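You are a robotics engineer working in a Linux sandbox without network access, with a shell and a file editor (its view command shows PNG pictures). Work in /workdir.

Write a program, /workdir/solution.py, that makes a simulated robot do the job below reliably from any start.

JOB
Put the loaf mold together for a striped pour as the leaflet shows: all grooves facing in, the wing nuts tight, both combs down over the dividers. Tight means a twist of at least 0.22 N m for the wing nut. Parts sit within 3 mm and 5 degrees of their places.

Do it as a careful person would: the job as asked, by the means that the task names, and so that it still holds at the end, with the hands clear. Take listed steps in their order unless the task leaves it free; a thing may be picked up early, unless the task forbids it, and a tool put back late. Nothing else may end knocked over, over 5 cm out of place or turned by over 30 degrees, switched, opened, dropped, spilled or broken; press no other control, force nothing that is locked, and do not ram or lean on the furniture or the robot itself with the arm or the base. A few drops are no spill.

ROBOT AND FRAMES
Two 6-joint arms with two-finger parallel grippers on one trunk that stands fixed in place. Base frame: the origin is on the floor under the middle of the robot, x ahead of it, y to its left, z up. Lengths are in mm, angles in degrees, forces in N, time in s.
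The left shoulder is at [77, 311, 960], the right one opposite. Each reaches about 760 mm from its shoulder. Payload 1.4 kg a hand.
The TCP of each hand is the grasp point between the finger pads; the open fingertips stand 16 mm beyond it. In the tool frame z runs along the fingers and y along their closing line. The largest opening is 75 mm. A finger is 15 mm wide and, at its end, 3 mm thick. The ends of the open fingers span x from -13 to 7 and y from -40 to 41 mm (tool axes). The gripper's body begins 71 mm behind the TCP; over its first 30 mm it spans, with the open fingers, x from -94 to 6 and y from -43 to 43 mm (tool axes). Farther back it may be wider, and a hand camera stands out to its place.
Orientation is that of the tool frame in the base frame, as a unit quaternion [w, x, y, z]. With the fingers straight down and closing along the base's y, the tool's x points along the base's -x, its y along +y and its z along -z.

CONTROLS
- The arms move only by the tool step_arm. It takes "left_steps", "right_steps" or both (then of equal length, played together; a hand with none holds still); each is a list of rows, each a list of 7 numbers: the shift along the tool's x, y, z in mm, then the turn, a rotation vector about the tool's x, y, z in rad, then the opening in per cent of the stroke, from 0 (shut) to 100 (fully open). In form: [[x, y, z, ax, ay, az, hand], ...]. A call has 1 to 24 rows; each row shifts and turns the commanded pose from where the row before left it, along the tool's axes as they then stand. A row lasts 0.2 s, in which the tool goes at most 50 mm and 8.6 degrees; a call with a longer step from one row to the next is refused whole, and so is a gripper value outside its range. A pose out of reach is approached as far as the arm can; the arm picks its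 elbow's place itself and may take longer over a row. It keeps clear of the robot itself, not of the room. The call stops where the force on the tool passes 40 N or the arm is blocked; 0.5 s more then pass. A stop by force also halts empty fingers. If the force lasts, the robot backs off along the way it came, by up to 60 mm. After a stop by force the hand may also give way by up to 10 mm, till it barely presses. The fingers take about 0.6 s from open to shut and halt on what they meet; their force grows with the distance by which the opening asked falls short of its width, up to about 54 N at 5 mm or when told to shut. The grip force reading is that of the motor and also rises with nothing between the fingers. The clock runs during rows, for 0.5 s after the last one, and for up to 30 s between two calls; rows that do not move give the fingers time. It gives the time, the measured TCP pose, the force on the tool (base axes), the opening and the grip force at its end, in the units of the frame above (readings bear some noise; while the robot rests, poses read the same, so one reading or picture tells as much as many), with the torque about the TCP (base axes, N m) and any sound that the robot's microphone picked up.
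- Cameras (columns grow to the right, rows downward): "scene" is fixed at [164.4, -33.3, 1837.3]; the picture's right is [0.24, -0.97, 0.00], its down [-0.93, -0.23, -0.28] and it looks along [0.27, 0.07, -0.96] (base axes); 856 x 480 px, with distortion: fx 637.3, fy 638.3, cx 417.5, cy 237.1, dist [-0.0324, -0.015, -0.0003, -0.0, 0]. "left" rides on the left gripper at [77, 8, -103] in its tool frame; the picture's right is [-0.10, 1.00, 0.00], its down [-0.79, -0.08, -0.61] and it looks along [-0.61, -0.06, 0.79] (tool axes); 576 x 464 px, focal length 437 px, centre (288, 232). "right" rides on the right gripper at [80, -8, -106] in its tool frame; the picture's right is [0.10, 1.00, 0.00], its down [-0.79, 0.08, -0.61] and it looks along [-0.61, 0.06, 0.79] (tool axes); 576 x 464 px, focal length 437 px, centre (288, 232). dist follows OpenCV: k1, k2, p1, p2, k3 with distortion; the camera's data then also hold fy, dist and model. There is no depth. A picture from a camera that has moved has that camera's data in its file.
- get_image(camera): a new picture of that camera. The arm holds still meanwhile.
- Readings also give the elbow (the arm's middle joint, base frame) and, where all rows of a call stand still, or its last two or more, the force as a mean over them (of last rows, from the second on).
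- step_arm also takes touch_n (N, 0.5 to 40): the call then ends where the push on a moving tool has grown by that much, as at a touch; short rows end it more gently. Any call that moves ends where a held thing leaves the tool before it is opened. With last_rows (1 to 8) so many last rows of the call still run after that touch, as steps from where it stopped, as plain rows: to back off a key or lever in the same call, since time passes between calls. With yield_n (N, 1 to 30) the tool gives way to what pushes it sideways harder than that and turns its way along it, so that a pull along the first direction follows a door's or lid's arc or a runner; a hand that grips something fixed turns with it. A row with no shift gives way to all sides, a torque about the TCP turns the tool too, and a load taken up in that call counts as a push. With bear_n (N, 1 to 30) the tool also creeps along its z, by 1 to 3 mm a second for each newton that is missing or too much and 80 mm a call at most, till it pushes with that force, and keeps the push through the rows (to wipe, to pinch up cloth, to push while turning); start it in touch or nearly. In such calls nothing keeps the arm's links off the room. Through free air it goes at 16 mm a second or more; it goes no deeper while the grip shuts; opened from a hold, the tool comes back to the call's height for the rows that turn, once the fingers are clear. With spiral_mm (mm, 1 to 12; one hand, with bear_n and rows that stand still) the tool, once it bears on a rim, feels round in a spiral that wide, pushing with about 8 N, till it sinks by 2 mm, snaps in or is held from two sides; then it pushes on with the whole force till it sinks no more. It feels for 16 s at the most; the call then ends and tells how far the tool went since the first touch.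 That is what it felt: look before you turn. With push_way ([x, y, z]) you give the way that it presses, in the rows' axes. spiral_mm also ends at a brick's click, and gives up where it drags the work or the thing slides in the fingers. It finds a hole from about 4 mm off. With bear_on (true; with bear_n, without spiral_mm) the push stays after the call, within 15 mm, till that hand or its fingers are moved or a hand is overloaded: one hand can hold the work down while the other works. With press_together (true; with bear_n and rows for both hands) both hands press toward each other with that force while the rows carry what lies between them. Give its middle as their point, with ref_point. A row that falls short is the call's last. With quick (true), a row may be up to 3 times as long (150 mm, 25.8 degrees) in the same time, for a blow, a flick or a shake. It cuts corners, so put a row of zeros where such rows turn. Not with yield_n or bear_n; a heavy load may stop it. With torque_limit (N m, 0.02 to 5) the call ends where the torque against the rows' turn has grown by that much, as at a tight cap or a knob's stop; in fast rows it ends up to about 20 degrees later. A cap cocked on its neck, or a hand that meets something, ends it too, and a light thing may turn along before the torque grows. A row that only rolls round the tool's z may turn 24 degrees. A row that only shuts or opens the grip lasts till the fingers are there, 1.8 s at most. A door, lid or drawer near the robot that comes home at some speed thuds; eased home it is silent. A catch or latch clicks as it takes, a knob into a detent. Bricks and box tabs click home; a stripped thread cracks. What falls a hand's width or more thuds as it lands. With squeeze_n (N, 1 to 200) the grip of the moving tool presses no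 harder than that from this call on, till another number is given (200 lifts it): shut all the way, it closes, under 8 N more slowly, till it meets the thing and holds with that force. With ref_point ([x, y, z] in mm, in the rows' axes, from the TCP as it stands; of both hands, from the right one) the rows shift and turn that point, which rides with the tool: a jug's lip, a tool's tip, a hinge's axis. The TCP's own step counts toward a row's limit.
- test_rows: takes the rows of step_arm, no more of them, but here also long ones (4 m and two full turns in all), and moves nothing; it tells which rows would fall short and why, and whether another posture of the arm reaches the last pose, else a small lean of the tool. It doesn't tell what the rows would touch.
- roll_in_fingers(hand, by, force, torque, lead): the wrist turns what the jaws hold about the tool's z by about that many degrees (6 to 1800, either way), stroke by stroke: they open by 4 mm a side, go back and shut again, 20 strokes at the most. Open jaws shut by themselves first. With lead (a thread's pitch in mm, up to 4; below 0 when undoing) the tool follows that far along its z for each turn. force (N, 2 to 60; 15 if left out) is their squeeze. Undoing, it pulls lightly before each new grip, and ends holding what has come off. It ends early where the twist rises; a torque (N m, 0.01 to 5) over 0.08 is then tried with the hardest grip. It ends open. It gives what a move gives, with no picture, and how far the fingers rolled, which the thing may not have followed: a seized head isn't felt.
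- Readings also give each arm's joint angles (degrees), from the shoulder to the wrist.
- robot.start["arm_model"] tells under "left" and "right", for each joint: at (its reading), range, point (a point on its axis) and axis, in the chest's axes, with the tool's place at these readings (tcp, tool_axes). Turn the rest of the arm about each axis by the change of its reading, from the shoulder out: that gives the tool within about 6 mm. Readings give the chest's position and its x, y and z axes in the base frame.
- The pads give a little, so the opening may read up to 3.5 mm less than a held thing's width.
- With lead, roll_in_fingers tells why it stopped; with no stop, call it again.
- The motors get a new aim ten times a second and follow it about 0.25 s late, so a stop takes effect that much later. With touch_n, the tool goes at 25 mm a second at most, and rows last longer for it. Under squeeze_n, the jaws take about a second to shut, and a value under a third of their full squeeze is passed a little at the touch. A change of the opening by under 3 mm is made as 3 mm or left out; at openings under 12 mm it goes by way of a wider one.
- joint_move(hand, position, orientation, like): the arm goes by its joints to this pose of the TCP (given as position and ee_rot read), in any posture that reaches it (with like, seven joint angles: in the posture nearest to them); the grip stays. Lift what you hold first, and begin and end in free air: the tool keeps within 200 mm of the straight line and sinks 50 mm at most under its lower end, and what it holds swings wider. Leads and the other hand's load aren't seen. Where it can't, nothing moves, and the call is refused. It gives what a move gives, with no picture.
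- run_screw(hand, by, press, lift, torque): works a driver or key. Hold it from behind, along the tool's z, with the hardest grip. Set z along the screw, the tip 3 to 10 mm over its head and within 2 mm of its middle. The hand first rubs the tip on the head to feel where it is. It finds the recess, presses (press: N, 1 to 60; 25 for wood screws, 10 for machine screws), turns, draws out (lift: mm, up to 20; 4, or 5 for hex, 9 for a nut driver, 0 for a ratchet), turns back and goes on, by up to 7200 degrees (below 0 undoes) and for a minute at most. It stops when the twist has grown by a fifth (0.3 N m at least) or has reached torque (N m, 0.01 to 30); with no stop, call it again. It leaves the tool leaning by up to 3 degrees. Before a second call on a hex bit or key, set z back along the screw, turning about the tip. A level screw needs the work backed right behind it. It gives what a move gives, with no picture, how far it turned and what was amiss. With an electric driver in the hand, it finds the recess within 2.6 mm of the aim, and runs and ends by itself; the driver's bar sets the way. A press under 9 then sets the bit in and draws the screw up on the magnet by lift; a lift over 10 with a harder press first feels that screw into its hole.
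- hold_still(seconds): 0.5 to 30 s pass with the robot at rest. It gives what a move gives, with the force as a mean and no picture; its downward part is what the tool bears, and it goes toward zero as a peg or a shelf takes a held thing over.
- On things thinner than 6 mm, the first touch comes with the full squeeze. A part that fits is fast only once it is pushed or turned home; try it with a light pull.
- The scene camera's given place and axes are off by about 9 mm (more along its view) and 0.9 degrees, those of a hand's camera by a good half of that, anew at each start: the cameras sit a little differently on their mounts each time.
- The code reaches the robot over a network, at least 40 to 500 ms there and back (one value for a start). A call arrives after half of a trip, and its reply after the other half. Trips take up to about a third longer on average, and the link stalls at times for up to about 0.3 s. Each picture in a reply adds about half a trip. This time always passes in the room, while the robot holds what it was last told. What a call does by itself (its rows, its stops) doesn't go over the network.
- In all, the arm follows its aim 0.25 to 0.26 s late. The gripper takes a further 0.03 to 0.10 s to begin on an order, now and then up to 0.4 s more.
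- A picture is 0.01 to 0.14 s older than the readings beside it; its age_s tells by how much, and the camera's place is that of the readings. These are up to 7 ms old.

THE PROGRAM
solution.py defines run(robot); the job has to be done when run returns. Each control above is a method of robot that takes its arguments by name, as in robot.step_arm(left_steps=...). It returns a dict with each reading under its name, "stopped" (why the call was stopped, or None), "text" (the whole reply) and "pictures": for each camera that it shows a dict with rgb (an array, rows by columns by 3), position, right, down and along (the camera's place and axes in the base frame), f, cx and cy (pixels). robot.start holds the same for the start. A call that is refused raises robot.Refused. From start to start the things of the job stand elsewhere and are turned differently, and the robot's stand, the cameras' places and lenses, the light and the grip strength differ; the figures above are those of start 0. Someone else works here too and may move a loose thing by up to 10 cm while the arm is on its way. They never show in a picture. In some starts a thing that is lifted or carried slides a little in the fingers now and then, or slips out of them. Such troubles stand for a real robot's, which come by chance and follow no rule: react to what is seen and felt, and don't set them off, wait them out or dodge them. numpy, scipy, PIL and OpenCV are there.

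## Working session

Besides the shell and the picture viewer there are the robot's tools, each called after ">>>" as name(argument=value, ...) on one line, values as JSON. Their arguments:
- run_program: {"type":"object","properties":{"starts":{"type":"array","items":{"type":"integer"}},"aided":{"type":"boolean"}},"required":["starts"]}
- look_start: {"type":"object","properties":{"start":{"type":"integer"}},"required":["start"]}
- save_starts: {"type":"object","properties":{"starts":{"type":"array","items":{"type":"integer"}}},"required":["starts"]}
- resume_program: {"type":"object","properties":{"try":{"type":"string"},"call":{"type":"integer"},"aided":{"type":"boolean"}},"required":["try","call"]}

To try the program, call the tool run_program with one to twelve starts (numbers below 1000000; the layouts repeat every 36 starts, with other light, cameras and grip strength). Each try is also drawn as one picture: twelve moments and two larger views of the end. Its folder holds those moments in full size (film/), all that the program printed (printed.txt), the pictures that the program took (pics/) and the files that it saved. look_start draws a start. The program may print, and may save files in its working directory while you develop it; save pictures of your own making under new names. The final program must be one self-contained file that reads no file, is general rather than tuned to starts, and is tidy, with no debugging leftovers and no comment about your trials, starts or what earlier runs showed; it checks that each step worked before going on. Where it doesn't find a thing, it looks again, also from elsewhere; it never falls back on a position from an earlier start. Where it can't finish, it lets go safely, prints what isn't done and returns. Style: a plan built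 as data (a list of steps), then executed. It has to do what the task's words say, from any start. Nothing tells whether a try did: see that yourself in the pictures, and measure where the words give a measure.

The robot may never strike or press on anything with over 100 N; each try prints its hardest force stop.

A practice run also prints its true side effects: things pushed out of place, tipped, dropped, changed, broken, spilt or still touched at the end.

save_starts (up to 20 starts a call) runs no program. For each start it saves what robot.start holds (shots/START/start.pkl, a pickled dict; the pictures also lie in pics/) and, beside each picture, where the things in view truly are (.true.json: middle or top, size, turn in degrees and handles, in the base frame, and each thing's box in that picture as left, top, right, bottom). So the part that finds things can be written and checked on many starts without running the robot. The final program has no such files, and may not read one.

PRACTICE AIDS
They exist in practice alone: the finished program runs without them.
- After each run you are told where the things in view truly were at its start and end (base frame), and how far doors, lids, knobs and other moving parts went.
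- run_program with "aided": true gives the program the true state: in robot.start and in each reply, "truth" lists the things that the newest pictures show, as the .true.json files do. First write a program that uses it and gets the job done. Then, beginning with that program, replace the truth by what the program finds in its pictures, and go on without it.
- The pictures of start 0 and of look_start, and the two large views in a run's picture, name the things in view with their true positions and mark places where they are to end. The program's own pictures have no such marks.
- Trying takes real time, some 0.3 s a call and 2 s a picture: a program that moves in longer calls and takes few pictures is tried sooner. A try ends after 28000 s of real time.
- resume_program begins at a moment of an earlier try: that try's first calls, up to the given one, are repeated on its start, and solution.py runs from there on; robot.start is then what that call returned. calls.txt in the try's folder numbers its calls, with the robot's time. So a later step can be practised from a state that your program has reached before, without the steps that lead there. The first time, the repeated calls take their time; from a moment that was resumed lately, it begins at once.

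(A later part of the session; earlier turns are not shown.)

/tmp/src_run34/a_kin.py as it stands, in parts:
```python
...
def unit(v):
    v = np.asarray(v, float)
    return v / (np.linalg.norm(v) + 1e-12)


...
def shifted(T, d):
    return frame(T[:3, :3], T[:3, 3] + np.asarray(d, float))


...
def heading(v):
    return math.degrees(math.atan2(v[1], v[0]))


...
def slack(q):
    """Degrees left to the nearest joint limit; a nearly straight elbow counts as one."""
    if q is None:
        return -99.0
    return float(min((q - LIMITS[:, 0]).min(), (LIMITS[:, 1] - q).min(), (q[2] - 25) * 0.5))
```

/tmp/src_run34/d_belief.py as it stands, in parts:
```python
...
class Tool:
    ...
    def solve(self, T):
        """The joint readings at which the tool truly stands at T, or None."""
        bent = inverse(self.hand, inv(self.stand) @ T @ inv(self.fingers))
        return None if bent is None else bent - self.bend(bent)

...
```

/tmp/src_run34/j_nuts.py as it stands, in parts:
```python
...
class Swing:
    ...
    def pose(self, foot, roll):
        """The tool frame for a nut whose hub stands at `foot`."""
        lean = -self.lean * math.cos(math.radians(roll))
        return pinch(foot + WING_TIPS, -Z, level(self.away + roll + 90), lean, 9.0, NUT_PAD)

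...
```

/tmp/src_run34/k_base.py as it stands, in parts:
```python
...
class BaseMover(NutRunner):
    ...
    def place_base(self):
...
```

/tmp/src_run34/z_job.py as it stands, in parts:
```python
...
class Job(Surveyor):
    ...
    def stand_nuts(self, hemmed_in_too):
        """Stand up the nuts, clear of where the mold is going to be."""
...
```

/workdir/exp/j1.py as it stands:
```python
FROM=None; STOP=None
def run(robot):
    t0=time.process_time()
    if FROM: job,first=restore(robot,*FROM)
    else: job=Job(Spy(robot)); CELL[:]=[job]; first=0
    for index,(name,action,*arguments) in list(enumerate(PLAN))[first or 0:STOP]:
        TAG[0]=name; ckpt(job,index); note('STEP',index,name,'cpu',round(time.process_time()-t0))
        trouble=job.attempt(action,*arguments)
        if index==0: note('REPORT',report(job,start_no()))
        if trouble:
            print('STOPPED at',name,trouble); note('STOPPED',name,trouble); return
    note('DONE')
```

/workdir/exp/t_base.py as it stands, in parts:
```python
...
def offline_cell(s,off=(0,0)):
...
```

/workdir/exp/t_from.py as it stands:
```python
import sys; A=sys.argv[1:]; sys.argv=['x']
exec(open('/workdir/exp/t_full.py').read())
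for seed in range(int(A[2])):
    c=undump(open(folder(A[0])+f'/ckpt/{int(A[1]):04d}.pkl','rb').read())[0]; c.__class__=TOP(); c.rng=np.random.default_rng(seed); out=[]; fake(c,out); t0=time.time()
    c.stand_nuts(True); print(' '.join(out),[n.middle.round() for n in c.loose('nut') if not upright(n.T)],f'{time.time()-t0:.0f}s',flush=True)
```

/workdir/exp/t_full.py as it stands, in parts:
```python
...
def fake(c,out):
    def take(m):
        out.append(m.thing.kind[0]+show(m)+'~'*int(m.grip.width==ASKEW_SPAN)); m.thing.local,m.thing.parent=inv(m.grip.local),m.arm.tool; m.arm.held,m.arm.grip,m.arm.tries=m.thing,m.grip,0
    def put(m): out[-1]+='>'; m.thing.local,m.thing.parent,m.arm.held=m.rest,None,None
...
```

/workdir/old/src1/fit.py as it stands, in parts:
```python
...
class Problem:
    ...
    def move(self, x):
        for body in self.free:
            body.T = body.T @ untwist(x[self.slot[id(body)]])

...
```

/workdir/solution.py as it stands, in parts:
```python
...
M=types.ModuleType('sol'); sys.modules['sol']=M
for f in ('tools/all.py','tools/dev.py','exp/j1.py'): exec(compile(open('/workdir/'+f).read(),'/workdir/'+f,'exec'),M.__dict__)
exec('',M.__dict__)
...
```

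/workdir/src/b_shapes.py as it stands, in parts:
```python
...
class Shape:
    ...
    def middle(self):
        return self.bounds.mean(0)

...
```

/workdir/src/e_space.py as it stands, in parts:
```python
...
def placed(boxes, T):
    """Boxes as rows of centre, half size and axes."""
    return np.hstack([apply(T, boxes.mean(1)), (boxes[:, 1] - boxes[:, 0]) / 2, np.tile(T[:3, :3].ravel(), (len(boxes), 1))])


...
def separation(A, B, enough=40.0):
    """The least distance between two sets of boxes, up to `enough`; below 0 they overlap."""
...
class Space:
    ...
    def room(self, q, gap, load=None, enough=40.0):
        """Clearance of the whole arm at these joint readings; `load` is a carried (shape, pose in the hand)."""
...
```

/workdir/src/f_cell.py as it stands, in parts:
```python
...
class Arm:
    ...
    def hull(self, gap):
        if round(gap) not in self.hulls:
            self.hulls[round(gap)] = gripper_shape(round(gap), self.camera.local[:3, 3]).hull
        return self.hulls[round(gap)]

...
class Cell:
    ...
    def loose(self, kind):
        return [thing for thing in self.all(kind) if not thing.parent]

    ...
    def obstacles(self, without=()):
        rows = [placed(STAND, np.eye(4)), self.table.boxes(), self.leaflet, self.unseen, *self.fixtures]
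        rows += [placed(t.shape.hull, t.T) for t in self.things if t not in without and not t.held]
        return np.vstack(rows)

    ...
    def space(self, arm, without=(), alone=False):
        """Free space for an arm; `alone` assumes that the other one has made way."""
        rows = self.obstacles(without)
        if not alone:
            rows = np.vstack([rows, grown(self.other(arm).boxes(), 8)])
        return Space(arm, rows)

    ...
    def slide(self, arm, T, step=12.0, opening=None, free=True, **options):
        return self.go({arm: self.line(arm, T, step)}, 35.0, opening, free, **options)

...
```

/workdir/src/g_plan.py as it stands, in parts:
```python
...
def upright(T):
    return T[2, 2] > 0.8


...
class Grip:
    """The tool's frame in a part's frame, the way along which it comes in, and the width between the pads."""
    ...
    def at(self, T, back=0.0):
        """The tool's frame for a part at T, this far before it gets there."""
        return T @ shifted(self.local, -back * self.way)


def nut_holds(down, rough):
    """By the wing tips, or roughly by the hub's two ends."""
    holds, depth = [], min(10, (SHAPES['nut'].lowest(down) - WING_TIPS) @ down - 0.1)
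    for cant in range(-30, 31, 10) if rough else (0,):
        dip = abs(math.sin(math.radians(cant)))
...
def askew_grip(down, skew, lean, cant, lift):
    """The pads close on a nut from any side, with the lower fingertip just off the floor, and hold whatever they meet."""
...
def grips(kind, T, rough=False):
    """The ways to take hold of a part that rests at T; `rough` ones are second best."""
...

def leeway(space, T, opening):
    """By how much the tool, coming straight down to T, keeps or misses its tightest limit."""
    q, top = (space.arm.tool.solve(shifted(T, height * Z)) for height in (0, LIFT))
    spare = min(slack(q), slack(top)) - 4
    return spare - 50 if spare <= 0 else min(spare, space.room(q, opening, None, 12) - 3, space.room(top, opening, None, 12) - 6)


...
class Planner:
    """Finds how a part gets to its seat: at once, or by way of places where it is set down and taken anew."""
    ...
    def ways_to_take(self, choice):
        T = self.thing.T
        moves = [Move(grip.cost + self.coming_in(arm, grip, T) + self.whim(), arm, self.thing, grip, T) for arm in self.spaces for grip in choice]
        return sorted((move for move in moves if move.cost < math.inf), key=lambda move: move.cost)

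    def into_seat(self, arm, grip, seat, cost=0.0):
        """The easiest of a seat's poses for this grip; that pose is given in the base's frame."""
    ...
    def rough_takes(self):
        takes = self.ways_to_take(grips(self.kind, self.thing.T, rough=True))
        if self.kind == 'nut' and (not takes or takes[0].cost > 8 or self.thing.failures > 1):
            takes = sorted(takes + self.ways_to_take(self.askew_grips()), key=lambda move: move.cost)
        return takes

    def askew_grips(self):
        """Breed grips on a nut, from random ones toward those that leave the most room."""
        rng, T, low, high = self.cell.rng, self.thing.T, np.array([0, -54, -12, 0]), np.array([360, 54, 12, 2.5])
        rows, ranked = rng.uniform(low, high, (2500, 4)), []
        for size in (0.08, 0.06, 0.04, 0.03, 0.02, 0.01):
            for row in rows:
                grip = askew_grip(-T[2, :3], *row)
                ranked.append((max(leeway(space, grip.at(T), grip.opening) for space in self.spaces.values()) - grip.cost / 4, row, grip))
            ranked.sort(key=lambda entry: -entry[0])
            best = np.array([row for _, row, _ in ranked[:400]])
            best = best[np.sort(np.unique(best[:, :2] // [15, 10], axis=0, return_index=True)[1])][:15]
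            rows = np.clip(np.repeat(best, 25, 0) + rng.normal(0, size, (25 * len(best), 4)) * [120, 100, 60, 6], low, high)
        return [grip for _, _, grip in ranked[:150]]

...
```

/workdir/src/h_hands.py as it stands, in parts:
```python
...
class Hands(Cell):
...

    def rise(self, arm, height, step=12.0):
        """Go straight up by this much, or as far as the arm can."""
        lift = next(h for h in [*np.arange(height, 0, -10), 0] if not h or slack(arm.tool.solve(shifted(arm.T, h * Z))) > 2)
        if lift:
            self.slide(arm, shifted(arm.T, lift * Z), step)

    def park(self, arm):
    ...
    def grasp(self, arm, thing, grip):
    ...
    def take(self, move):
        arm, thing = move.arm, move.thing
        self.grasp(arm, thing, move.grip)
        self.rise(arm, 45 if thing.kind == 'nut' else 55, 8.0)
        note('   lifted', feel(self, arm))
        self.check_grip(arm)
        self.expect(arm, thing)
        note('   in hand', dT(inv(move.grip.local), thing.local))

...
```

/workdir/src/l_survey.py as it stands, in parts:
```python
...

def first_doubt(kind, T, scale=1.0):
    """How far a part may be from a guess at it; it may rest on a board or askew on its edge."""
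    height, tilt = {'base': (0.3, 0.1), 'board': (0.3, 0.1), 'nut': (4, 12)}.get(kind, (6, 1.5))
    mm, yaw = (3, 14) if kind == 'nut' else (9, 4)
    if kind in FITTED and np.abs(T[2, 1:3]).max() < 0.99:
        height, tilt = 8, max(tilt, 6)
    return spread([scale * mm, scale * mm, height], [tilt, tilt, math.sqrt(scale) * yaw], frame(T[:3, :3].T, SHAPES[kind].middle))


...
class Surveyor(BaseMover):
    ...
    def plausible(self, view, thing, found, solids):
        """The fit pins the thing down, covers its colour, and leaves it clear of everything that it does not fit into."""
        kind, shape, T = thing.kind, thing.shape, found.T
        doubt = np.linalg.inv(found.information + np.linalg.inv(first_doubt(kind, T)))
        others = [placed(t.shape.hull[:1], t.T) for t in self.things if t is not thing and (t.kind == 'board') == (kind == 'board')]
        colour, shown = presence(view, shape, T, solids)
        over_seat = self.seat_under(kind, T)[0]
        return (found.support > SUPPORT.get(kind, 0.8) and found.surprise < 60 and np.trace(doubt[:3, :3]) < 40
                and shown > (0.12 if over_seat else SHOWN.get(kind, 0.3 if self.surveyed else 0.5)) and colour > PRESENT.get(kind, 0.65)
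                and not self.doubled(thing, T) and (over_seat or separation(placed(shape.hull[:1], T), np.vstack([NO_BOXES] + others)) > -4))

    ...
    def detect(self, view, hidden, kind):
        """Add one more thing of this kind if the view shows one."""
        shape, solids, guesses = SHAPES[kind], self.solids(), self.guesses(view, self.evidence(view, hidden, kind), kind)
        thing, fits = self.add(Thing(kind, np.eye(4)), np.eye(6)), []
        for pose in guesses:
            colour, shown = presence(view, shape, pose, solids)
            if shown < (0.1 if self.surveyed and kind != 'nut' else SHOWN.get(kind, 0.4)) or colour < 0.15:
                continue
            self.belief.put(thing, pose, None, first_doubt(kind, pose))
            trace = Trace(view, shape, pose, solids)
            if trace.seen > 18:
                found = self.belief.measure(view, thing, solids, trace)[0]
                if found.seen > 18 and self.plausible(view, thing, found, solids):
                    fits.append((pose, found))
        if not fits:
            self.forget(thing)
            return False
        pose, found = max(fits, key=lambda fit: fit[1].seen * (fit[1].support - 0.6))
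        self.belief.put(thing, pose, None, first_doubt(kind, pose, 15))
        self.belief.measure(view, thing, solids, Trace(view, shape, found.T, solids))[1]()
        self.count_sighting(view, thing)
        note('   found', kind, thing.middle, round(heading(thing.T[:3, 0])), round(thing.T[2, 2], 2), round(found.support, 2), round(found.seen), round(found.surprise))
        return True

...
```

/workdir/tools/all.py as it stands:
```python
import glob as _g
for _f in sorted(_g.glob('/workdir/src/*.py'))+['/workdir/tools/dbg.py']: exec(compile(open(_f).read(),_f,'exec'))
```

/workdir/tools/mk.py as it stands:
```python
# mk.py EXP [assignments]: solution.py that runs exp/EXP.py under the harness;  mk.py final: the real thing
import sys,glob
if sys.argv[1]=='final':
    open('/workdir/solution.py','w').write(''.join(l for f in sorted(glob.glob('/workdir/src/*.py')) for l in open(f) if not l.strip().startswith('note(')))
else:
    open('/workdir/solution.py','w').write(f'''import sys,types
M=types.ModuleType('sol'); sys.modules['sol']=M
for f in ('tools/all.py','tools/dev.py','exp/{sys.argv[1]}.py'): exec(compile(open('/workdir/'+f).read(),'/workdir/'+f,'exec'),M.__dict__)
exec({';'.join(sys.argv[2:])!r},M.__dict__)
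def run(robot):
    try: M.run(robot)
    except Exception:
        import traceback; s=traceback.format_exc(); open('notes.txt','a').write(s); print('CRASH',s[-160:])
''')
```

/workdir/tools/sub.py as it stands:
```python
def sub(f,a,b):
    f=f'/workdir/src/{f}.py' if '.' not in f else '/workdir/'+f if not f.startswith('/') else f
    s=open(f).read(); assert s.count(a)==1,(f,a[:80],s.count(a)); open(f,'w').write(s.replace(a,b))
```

```bash
cd /workdir && cat > /tmp/e.py <<'E'
exec(open('/workdir/tools/sub.py').read())
sub('g_plan','''        return sorted((move for move in moves if move.cost < math.inf), key=lambda move: move.cost)

    def into_seat''','''        return sorted((move for move in moves if move.cost < math.inf and self.pinches_alone(move)), key=lambda move: move.cost)

    def pinches_alone(self, take):
        """Nothing but the part would come between the pads."""
        jaw = np.array([[[-4, -take.grip.opening / 2, 0], [6, take.grip.opening / 2, 10]]])
        return separation(placed(jaw, take.grip.at(take.pose)), self.spaces[take.arm].obstacles) > 0

    def into_seat''')
sub('l_survey','''def first_doubt(kind, T, scale=1.0):
    """How far a part may be from a guess at it; it may rest on a board or askew on its edge."""''','''def first_doubt(kind, T, scale=1.0, fallen=False):
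    """How far a part may be from a guess at it; it may rest on a board, askew on its edge, or lean where it has fallen."""''')
sub('l_survey',"if kind in FITTED and np.abs(T[2, 1:3]).max() < 0.99:","if kind in FITTED and (fallen or np.abs(T[2, 1:3]).max() < 0.99):")
sub('l_survey',"np.linalg.inv(first_doubt(kind, T)))","np.linalg.inv(first_doubt(kind, T, 1, self.surveyed)))")
sub('l_survey',"self.belief.put(thing, pose, None, first_doubt(kind, pose))","self.belief.put(thing, pose, None, first_doubt(kind, pose, 1, self.surveyed))")
sub('l_survey',"first_doubt(kind, pose, 15))","first_doubt(kind, pose, 15, self.surveyed))")
sub('exp/j1.py',"FROM=None; STOP=None","FROM=None; STOP=None; FIRST=None")
sub('exp/j1.py',"[first or 0:STOP]","[FIRST or first or 0:STOP]")
E
python /tmp/e.py
python exp/t_full.py '[0,20,33,17,28]' '(-10,3)' 2>&1 | cut -c1-420 & python exp/t_full.py '[1,4,10,29,35]' '(-10,3)' 2>&1 | cut -c1-420; wait; python tools/mk.py j1 "STOP=1"
```

```text
1 [370. -60.] 0 nr9(18)~> nr28(14)> nr14(14)> nr20(14)> nr20(16)> nr7(14)> nr20(14)> | | | wl36(13)> wr12(5)! wl24(4)! pl4(7)! pl12(13)> pr8(4)! nr4(4)! nr4(4)! nr16(5)! nr8(4)! dr12(4)! dr4(5)! dr8(5)! cr16(5)! cr16(5)! 31s
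4 [390.  36.] 3 nr23(17)> nr32(13)> nr12(12)> nr24(14)> nr14(12)> nr32(15)> nr7(12)> nr36(14)> | | | wl20(4)! wl0(7)H(8)! pl24(4)! pl24(10)> pl8(4)! nr4(4)! nr8(5)! nr8(4)! nr28(7)! dr20(4)! dr24(6)! dr24(6)! cr20(6)! cr24(6)! 24s
10 [350.  44.] 0 nl16(13)> nr0(11)> nr24(14)> nl16(12)> nr16(14)> | | | wl8(3)! wl12(4)! pl4(8)> pl8(3)! pl20(4)! nl4(4)! nr4(4)! nl12(4)! nr16(4)! dr16(4)! dr16(5)! dr20(6)! cr20(6)! cr16(5)! 10s
29 [360.  14.] 0 nr0(14)> nr16(13)> nr16(13)> nr21(12)> nr32(13)> nr14(12)> nr40(14)> | | | wl4(12)> wl4(4)! wl16(4)! pl0(8)> pl8(3)! pl24(5)! nr12(4)! nr8(4)! nr24(5)! nr8(4)! dr12(4)! dr8(5)! dr16(5)! cr16(5)! cr16(5)! 14s
35 [390.  18.] 2 nr14(12)> nr44(14)> nr0(11)> nr40(14)> nr0(11)> nr36(15)> nr21(12)> nr32(14)> | | | wl32(6)! wl16(12)> wl8(4)! pl28(5)! pl24(11)> pl8(4)! nr4(4)! nr16(5)! nr8(4)! nr28(6)! dr20(4)! dr24(6)! dr20(6)! cr20(6)! cr20(6)! 14s
0 [350. 104.] 0 nr14(12)> nr20(13)> nr0(11)> nr24(13)> nr14(12)> nr48(15)> | | DRAWd[-74.   0.] DRAWd[-74.   0.] nr36(15)> nl28(14)> | wl12(4)! wl16(4)! pl12(3)! pl16(9)> pl4(3)! nr4(4)! nl8(4)! nr4(4)! nr36(8)! dr24(4)! dr28(6)! dr24(6)! cr20(6)! cr32(8)! 31s
20 [360. -26.] 0 nr16(12)> nr14(13)> nr16(14)> nr16(12)> | | SWEEP[ 213. -319.][  1. -49.]r10(12) DRAWd[74.  0.] DRAWd[74.  0.] nr33(19)> nr32(15)> | wl20(5)! wl12(3)! pl36(6)! pl0(9)> pl4(4)! nr8(4)! nr4(4)! nr12(4)! nr24(5)! dr12(3)! dr16(5)! dr8(5)! cr12(5)! cr16(5)! 48s
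33 [390.  12.] 1 nr41(18)~> nr36(14)> nr14(12)> nr20(14)> nr16(15)> nr24(15)> | | | wl24(5)! wl14(6)H(8)! pl28(5)! pl24(10)> pl8(4)! nr4(4)! nr16(4)! nr8(4)! nr28(6)! dr20(4)! dr20(6)! dr20(6)! cr20(5)! cr20(6)! 24s
17 [360. -18.] 0 nl40(14)> nl24(13)> nr0(10)> nr20(13)> | | DRAWd[74.  1.] DRAWd[74.  1.] nr30(18)> nr20(13)> | wl12(4)! wl16(4)! pl8(9)> pl8(3)! pl0(10)> pl28(5)! nl4(4)! nr4(4)! nr20(5)! FAIL no nut can be taken hold of [array([ 186., -111.,  748.])] dr12(3)! dr8(5)! dr16(5)! cr16(5)! cr12(5)! 106s
28 [360. -22.] 0 nr20(14)> nr16(15)> nr20(14)> nr0(11)> nr20(14)> | | | wl12(3)! wl20(15)> wl12(6)! pl4(9)> pl4(3)! pl36(6)! nr8(4)! nr8(4)! nr24(5)! nr4(4)! dr16(4)! dr16(5)! dr16(5)! cr16(5)! cr16(5)! 15s
```

```bash
cd /workdir && cat > exp/t_17.py <<'E'
import sys; A=sys.argv[1:]; sys.argv=['x']
exec(open('/workdir/exp/t_full.py').read())
c=offline_cell(int(A[0]),eval(A[1])); c.surveyed=True; out=[]; fake(c,out)
c.stand_nuts(False); c.place_base(); c.stand_nuts(True); print(out)
print([(t.kind,t.middle.round().tolist(),round(heading(t.T[:3,0]))) for t in c.things if t.kind in('base','divider','board','nut')],c.table.near)
for nut in c.loose('nut'):
  if not upright(nut.T):
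    P=Planner(c,nut); G=P.askew_grips()[:1]+sorted(grips('nut',nut.T,True),key=lambda g:-max(leeway(s,g.at(nut.T),g.opening) for s in P.spaces.values()))[:3]
    for g in G:
        T=g.at(nut.T); arm,sp=max(P.spaces.items(),key=lambda a:leeway(a[1],T,g.opening)); H=placed(arm.hull(g.opening),T)
        lim=sorted((round(separation(H[i:i+1],sp.obstacles[j:j+1],12),1),i,j) for i in range(len(H)) for j in range(len(sp.obstacles)) )[:4]
        print(g.width,round(leeway(sp,T,g.opening),1),arm.hand[0],round(slack(arm.tool.solve(T))),'z',T[:3,2].round(2),'x',T[:3,0].round(2),[(float(a),i,sp.obstacles[j,:3].round().astype(int).tolist()) for a,i,j in lim])
E
python exp/t_17.py 17 '(-10,3)' & python exp/t_17.py 17 '(-15,-5)'; wait
```

```text
['nl40(14)>', 'nl24(13)>', 'nr0(10)>', 'nr20(13)>', 'DRAWd[74.  1.]', 'DRAWd[74.  1.]', 'nr30(18)>', 'nr20(13)>']
[('base', [360.0, -18.0, 789.0], -90), ('divider', [465.0, -209.0, 790.0], 1), ('divider', [465.0, -249.0, 790.0], 1), ('divider', [392.0, -290.0, 790.0], 1), ('nut', [279.0, -348.0, 758.0], 171), ('nut', [333.0, 359.0, 758.0], 33), ('nut', [186.0, -111.0, 748.0], 142), ('nut', [286.0, -505.0, 750.0], 100), ('board', [367.0, -307.0, 744.0], 1), ('board', [372.0, 272.0, 744.0], -4)] 170
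34.0 -0.2 r 37 z [-0.43  0.43 -0.79] x [-0.43  0.68  0.6 ] [(2.8, 18, [360, -18, 750]), (3.4, 18, [367, -307, 740]), (3.9, 17, [360, -18, 750]), (4.2, 9, [505, 8, 706])]
11.5 -3.6 r 9 z [-0.71  0.26 -0.65] x [ 0.4  -0.62 -0.68] [(-0.6, 20, [318, -211, 757]), (1.7, 18, [46, 0, 852]), (4.2, 17, [46, 0, 852]), (4.3, 16, [46, 0, 852])]
11.5 -5.1 l 11 z [-0.48 -0.03 -0.88] x [-0.66  0.67  0.34] [(-2.1, 20, [46, 0, 852]), (4.6, 18, [299, -96, 800]), (5.9, 17, [360, -18, 750]), (8.0, 16, [360, -18, 750])]
11.5 -5.7 r 45 z [-0.46  0.17 -0.87] x [-0.65  0.61  0.46] [(-2.7, 20, [46, 0, 852]), (1.8, 17, [360, -18, 750]), (5.4, 18, [360, -18, 750]), (7.1, 16, [360, -18, 750])]
['nl21(15)>', 'nl20(13)>', 'nr0(10)>', 'nr20(13)>', 'DRAWd[74.  1.]', 'DRAWd[74.  1.]', 'DRAWd[74.  1.]']
[('base', [360.0, -26.0, 789.0], -90), ('divider', [460.0, -217.0, 790.0], 1), ('divider', [460.0, -257.0, 790.0], 1), ('divider', [461.0, -297.0, 790.0], 1), ('nut', [175.0, -274.0, 748.0], -93), ('nut', [311.0, 466.0, 750.0], 32), ('nut', [181.0, -119.0, 748.0], 142), ('nut', [335.0, -475.0, 750.0], 118), ('board', [362.0, -315.0, 744.0], 1), ('board', [367.0, 264.0, 744.0], -4)] 165
34.0 -5.6 r 42 z [-0.57  0.07 -0.82] x [-0.74  0.38  0.55] [(-2.6, 20, [46, 0, 852]), (-1.7, 18, [313, -259, 757]), (-1.7, 18, [314, -299, 757]), (1.2, 13, [362, -315, 740])]
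11.5 -4.1 r 35 z [-0.5   0.03 -0.87] x [-0.05 -1.    0.  ] [(4.7, 18, [46, 0, 852]), (6.4, 0, [500, 0, 706]), (7.6, 16, [46, 0, 852]), (8.1, 15, [46, 0, 852])]
11.5 -4.3 r 37 z [-0.5  -0.1  -0.86] x [ 0.01 -0.99  0.11] [(4.5, 18, [46, 0, 852]), (6.3, 0, [500, 0, 706]), (7.5, 16, [46, 0, 852]), (8.0, 15, [46, 0, 852])]
11.5 -4.4 r 34 z [-0.49  0.15 -0.86] x [-0.11 -0.99 -0.11] [(3.4, 18, [46, 0, 852]), (6.3, 0, [500, 0, 706]), (6.7, 16, [46, 0, 852]), (7.3, 17, [46, 0, 852])]
34.0 -3.8 r 37 z [-0.45  0.42 -0.78] x [-0.46  0.64  0.61] [(-0.8, 18, [360, -26, 750]), (1.8, 20, [46, 0, 852]), (3.2, 18, [362, -315, 740]), (3.8, 17, [360, -26, 750])]
11.5 -7.0 r 42 z [-0.56  0.05 -0.83] x [-0.6   0.67  0.44] [(-4.0, 17, [360, -26, 750]), (-3.7, 18, [360, -26, 750]), (1.7, 20, [46, 0, 852]), (8.0, 16, [360, -26, 750])]
11.5 -7.2 r 8 z [-0.71  0.26 -0.65] x [ 0.4  -0.62 -0.68] [(-3.3, 18, [46, 0, 852]), (-0.8, 17, [46, 0, 852]), (-0.7, 16, [46, 0, 852]), (-0.6, 20, [313, -219, 757])]
11.5 -7.7 r 16 z [-0.74  0.09 -0.67] x [ 0.41 -0.73 -0.55] [(-4.7, 19, [299, -104, 800]), (-0.7, 18, [46, 0, 852]), (0.7, 14, [46, 0, 852]), (0.9, 16, [46, 0, 852])]
```

```bash
cd /workdir && cat > /tmp/e.py <<'E'
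exec(open('/workdir/tools/sub.py').read())
sub('g_plan','''        return T @ shifted(self.local, -back * self.way)
''','''        return T @ shifted(self.local, -back * self.way)

    def slanted(self, share=1.0):
        """The same grip, come to along the fingers instead of straight down."""
        way = unit(self.way + share * (self.local[:3, 2] - self.way))
        return Grip(self.local, way, self.width, self.cost + 2 * share, self.opening - self.width)
''')
sub('g_plan','''def leeway(space, T, opening):
    """By how much the tool, coming straight down to T, keeps or misses its tightest limit."""
    q, top = (space.arm.tool.solve(shifted(T, height * Z)) for height in (0, LIFT))
    spare = min(slack(q), slack(top)) - 4
    return spare - 50 if spare <= 0 else min(spare, space.room(q, opening, None, 12) - 3, space.room(top, opening, None, 12) - 6)
''','''def leeway(space, grip, T):
    """By how much the tool, coming to a part at T, keeps or misses its tightest limit."""
    q, top = (space.arm.tool.solve(grip.at(T, back)) for back in (0, LIFT))
    spare = min(slack(q), slack(top)) - 4
    return spare - 50 if spare <= 0 else min(spare, space.room(q, grip.opening, None, 12) - 3, space.room(top, grip.opening, None, 12) - 6)
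''')
sub('g_plan','''        takes = self.ways_to_take(grips(self.kind, self.thing.T, rough=True))
        if self.kind == 'nut' and (not takes or takes[0].cost > 8 or self.thing.failures > 1):
            takes = sorted(takes + self.ways_to_take(self.askew_grips()), key=lambda move: move.cost)
        return takes
''','''        choice = grips(self.kind, self.thing.T, rough=True)
        takes = self.ways_to_take(choice)
        if self.kind == 'nut' and (not takes or takes[0].cost > 8 or self.thing.failures > 1):
            takes += self.ways_to_take([grip.slanted() for grip in choice] + self.askew_grips())
        return sorted(takes, key=lambda move: move.cost)
''')
sub('g_plan',"np.array([0, -54, -12, 0]), np.array([360, 54, 12, 2.5])","np.array([0, -54, -12, 0, 0]), np.array([360, 54, 12, 2.5, 1])")
sub('g_plan',"(2500, 4)","(2500, 5)")
sub('g_plan','''                grip = askew_grip(-T[2, :3], *row)
                ranked.append((max(leeway(space, grip.at(T), grip.opening) for space''','''                grip = askew_grip(-T[2, :3], *row[:4]).slanted(row[4])
                ranked.append((max(leeway(space, grip, T) for space''')
sub('g_plan',"(25 * len(best), 4)) * [120, 100, 60, 6]","(25 * len(best), 5)) * [120, 100, 60, 6, 3]")
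sub('h_hands','''    def rise(self, arm, height, step=12.0):
        """Go straight up by this much, or as far as the arm can."""
        lift = next(h for h in [*np.arange(height, 0, -10), 0] if not h or slack(arm.tool.solve(shifted(arm.T, h * Z))) > 2)
        if lift:
            self.slide(arm, shifted(arm.T, lift * Z), step)
''','''    def rise(self, arm, height, step=12.0, up=Z):
        """Go straight up by this much, or as far as the arm can."""
        lift = next(h for h in [*np.arange(height, 0, -10), 0] if not h or slack(arm.tool.solve(shifted(arm.T, h * up))) > 2)
        if lift:
            self.slide(arm, shifted(arm.T, lift * up), step)
''')
sub('h_hands','''        self.rise(arm, 45 if thing.kind == 'nut' else 55, 8.0)
''','''        if thing.kind == 'nut':
            self.rise(arm, 45, 8.0, -move.pose[:3, :3] @ move.grip.way)
        else:
            self.rise(arm, 55, 8.0)
''')
sub('exp/t_17.py',"leeway(s,g.at(nut.T),g.opening)","leeway(s,g,nut.T)")
sub('exp/t_17.py',"leeway(a[1],T,g.opening)","leeway(a[1],g,nut.T)")
sub('exp/t_17.py',"leeway(sp,T,g.opening)","leeway(sp,g,nut.T)")
sub('exp/t_full.py',"'~'*int(m.grip.width==ASKEW_SPAN))","'~'*int(m.grip.width==ASKEW_SPAN)+'/'*int(m.thing.kind=='nut' and (m.thing.T[:3,:3]@m.grip.way)[2]>-.99))")
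E
python /tmp/e.py; python exp/t_17.py 17 '(-10,3)' & python exp/t_17.py 17 '(-15,-5)'; wait;  python exp/t_17.py 20 '(-16,-5)' & python exp/t_17.py 0 '(8,0)'; wait
```

```text
['nl41(15)>', 'nl20(13)>', 'nr39(21)~/>', 'nr16(13)>', 'nr0(11)>', 'nr28(13)>', 'DRAWd[74.  1.]', 'DRAWd[74.  1.]', 'nr30(21)/>', 'nr32(14)>']
[('base', [360.0, -26.0, 789.0], -90), ('divider', [460.0, -217.0, 790.0], 1), ('divider', [460.0, -257.0, 790.0], 1), ('divider', [387.0, -298.0, 790.0], 1), ('nut', [277.0, -490.0, 750.0], -75), ('nut', [260.0, 444.0, 750.0], 31), ('nut', [395.0, -485.0, 750.0], 45), ('nut', [453.0, -511.0, 750.0], 16), ('board', [362.0, -315.0, 744.0], 1), ('board', [367.0, 264.0, 744.0], -4)] 165
['nl40(14)>', 'nl32(13)>', 'nr39(19)~/>', 'nr16(12)>', 'nr0(10)>', 'nr20(14)>', 'DRAWd[74.  1.]', 'DRAWd[74.  1.]', 'nr30(20)>', 'nr24(14)>']
[('base', [360.0, -18.0, 789.0], -90), ('divider', [465.0, -209.0, 790.0], 1), ('divider', [465.0, -249.0, 790.0], 1), ('divider', [392.0, -290.0, 790.0], 1), ('nut', [257.0, -405.0, 758.0], -144), ('nut', [282.0, 515.0, 750.0], -7), ('nut', [441.0, -480.0, 750.0], 97), ('nut', [252.0, -507.0, 750.0], -80), ('board', [367.0, -307.0, 744.0], 1), ('board', [372.0, 272.0, 744.0], -4)] 170
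['nr14(12)>', 'nr20(13)>', 'nr7(11)>', 'nr20(13)>', 'nr14(11)>', 'nr16(12)>', 'DRAWd[-74.   0.]', 'DRAWd[-74.   0.]', 'nr36(16)>', 'nl32(14)>']
[('base', [360.0, 111.0, 789.0], 93), ('divider', [514.0, -113.0, 790.0], 0), ('divider', [440.0, -153.0, 790.0], 0), ('divider', [440.0, -193.0, 790.0], 0), ('nut', [392.0, -260.0, 758.0], -170), ('nut', [402.0, -400.0, 750.0], 31), ('nut', [517.0, 224.0, 750.0], 179), ('nut', [491.0, -401.0, 750.0], 122), ('board', [491.0, 392.0, 744.0], -1), ('board', [489.0, -210.0, 744.0], 0)] 288
['nr16(12)>', 'nr7(14)>', 'nr36(14)>', 'nr16(13)>', 'DRAWd[74.  0.]', 'nr36(22)~/>', 'nr28(13)>']
[('base', [360.0, -24.0, 789.0], 93), ('divider', [464.0, -268.0, 790.0], 0), ('divider', [390.0, -308.0, 790.0], 0), ('divider', [390.0, -348.0, 790.0], 0), ('nut', [500.0, -186.0, 750.0], 91), ('nut', [560.0, -454.0, 750.0], 99), ('nut', [280.0, -445.0, 758.0], 168), ('nut', [289.0, 182.0, 758.0], -167), ('board', [361.0, 276.0, 744.0], 4), ('board', [365.0, -365.0, 744.0], 0)] 164
```

```bash
cd /workdir && cat > /tmp/e.py <<'E'
exec(open('/workdir/tools/sub.py').read())
sub('h_hands','''        arm, thing = move.arm, move.thing
        self.grasp(arm, thing, move.grip)
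        if thing.kind == 'nut':
            self.rise(arm, 45, 8.0, -move.pose[:3, :3] @ move.grip.way)
        else:
            self.rise(arm, 55, 8.0)
''','''        arm, thing = move.arm, move.thing
        height, up = (45, -thing.T[:3, :3] @ move.grip.way) if thing.kind == 'nut' else (55, Z)
        self.grasp(arm, thing, move.grip)
        self.rise(arm, height, 8.0, up)
''')
E
python /tmp/e.py; python tools/mk.py j1; cat solution.py | head -20
```

```text
import sys,types
M=types.ModuleType('sol'); sys.modules['sol']=M
for f in ('tools/all.py','tools/dev.py','exp/j1.py'): exec(compile(open('/workdir/'+f).read(),'/workdir/'+f,'exec'),M.__dict__)
exec('',M.__dict__)
def run(robot):
    try: M.run(robot)
    except Exception:
        import traceback; s=traceback.format_exc(); open('notes.txt','a').write(s); print('CRASH',s[-160:])
```

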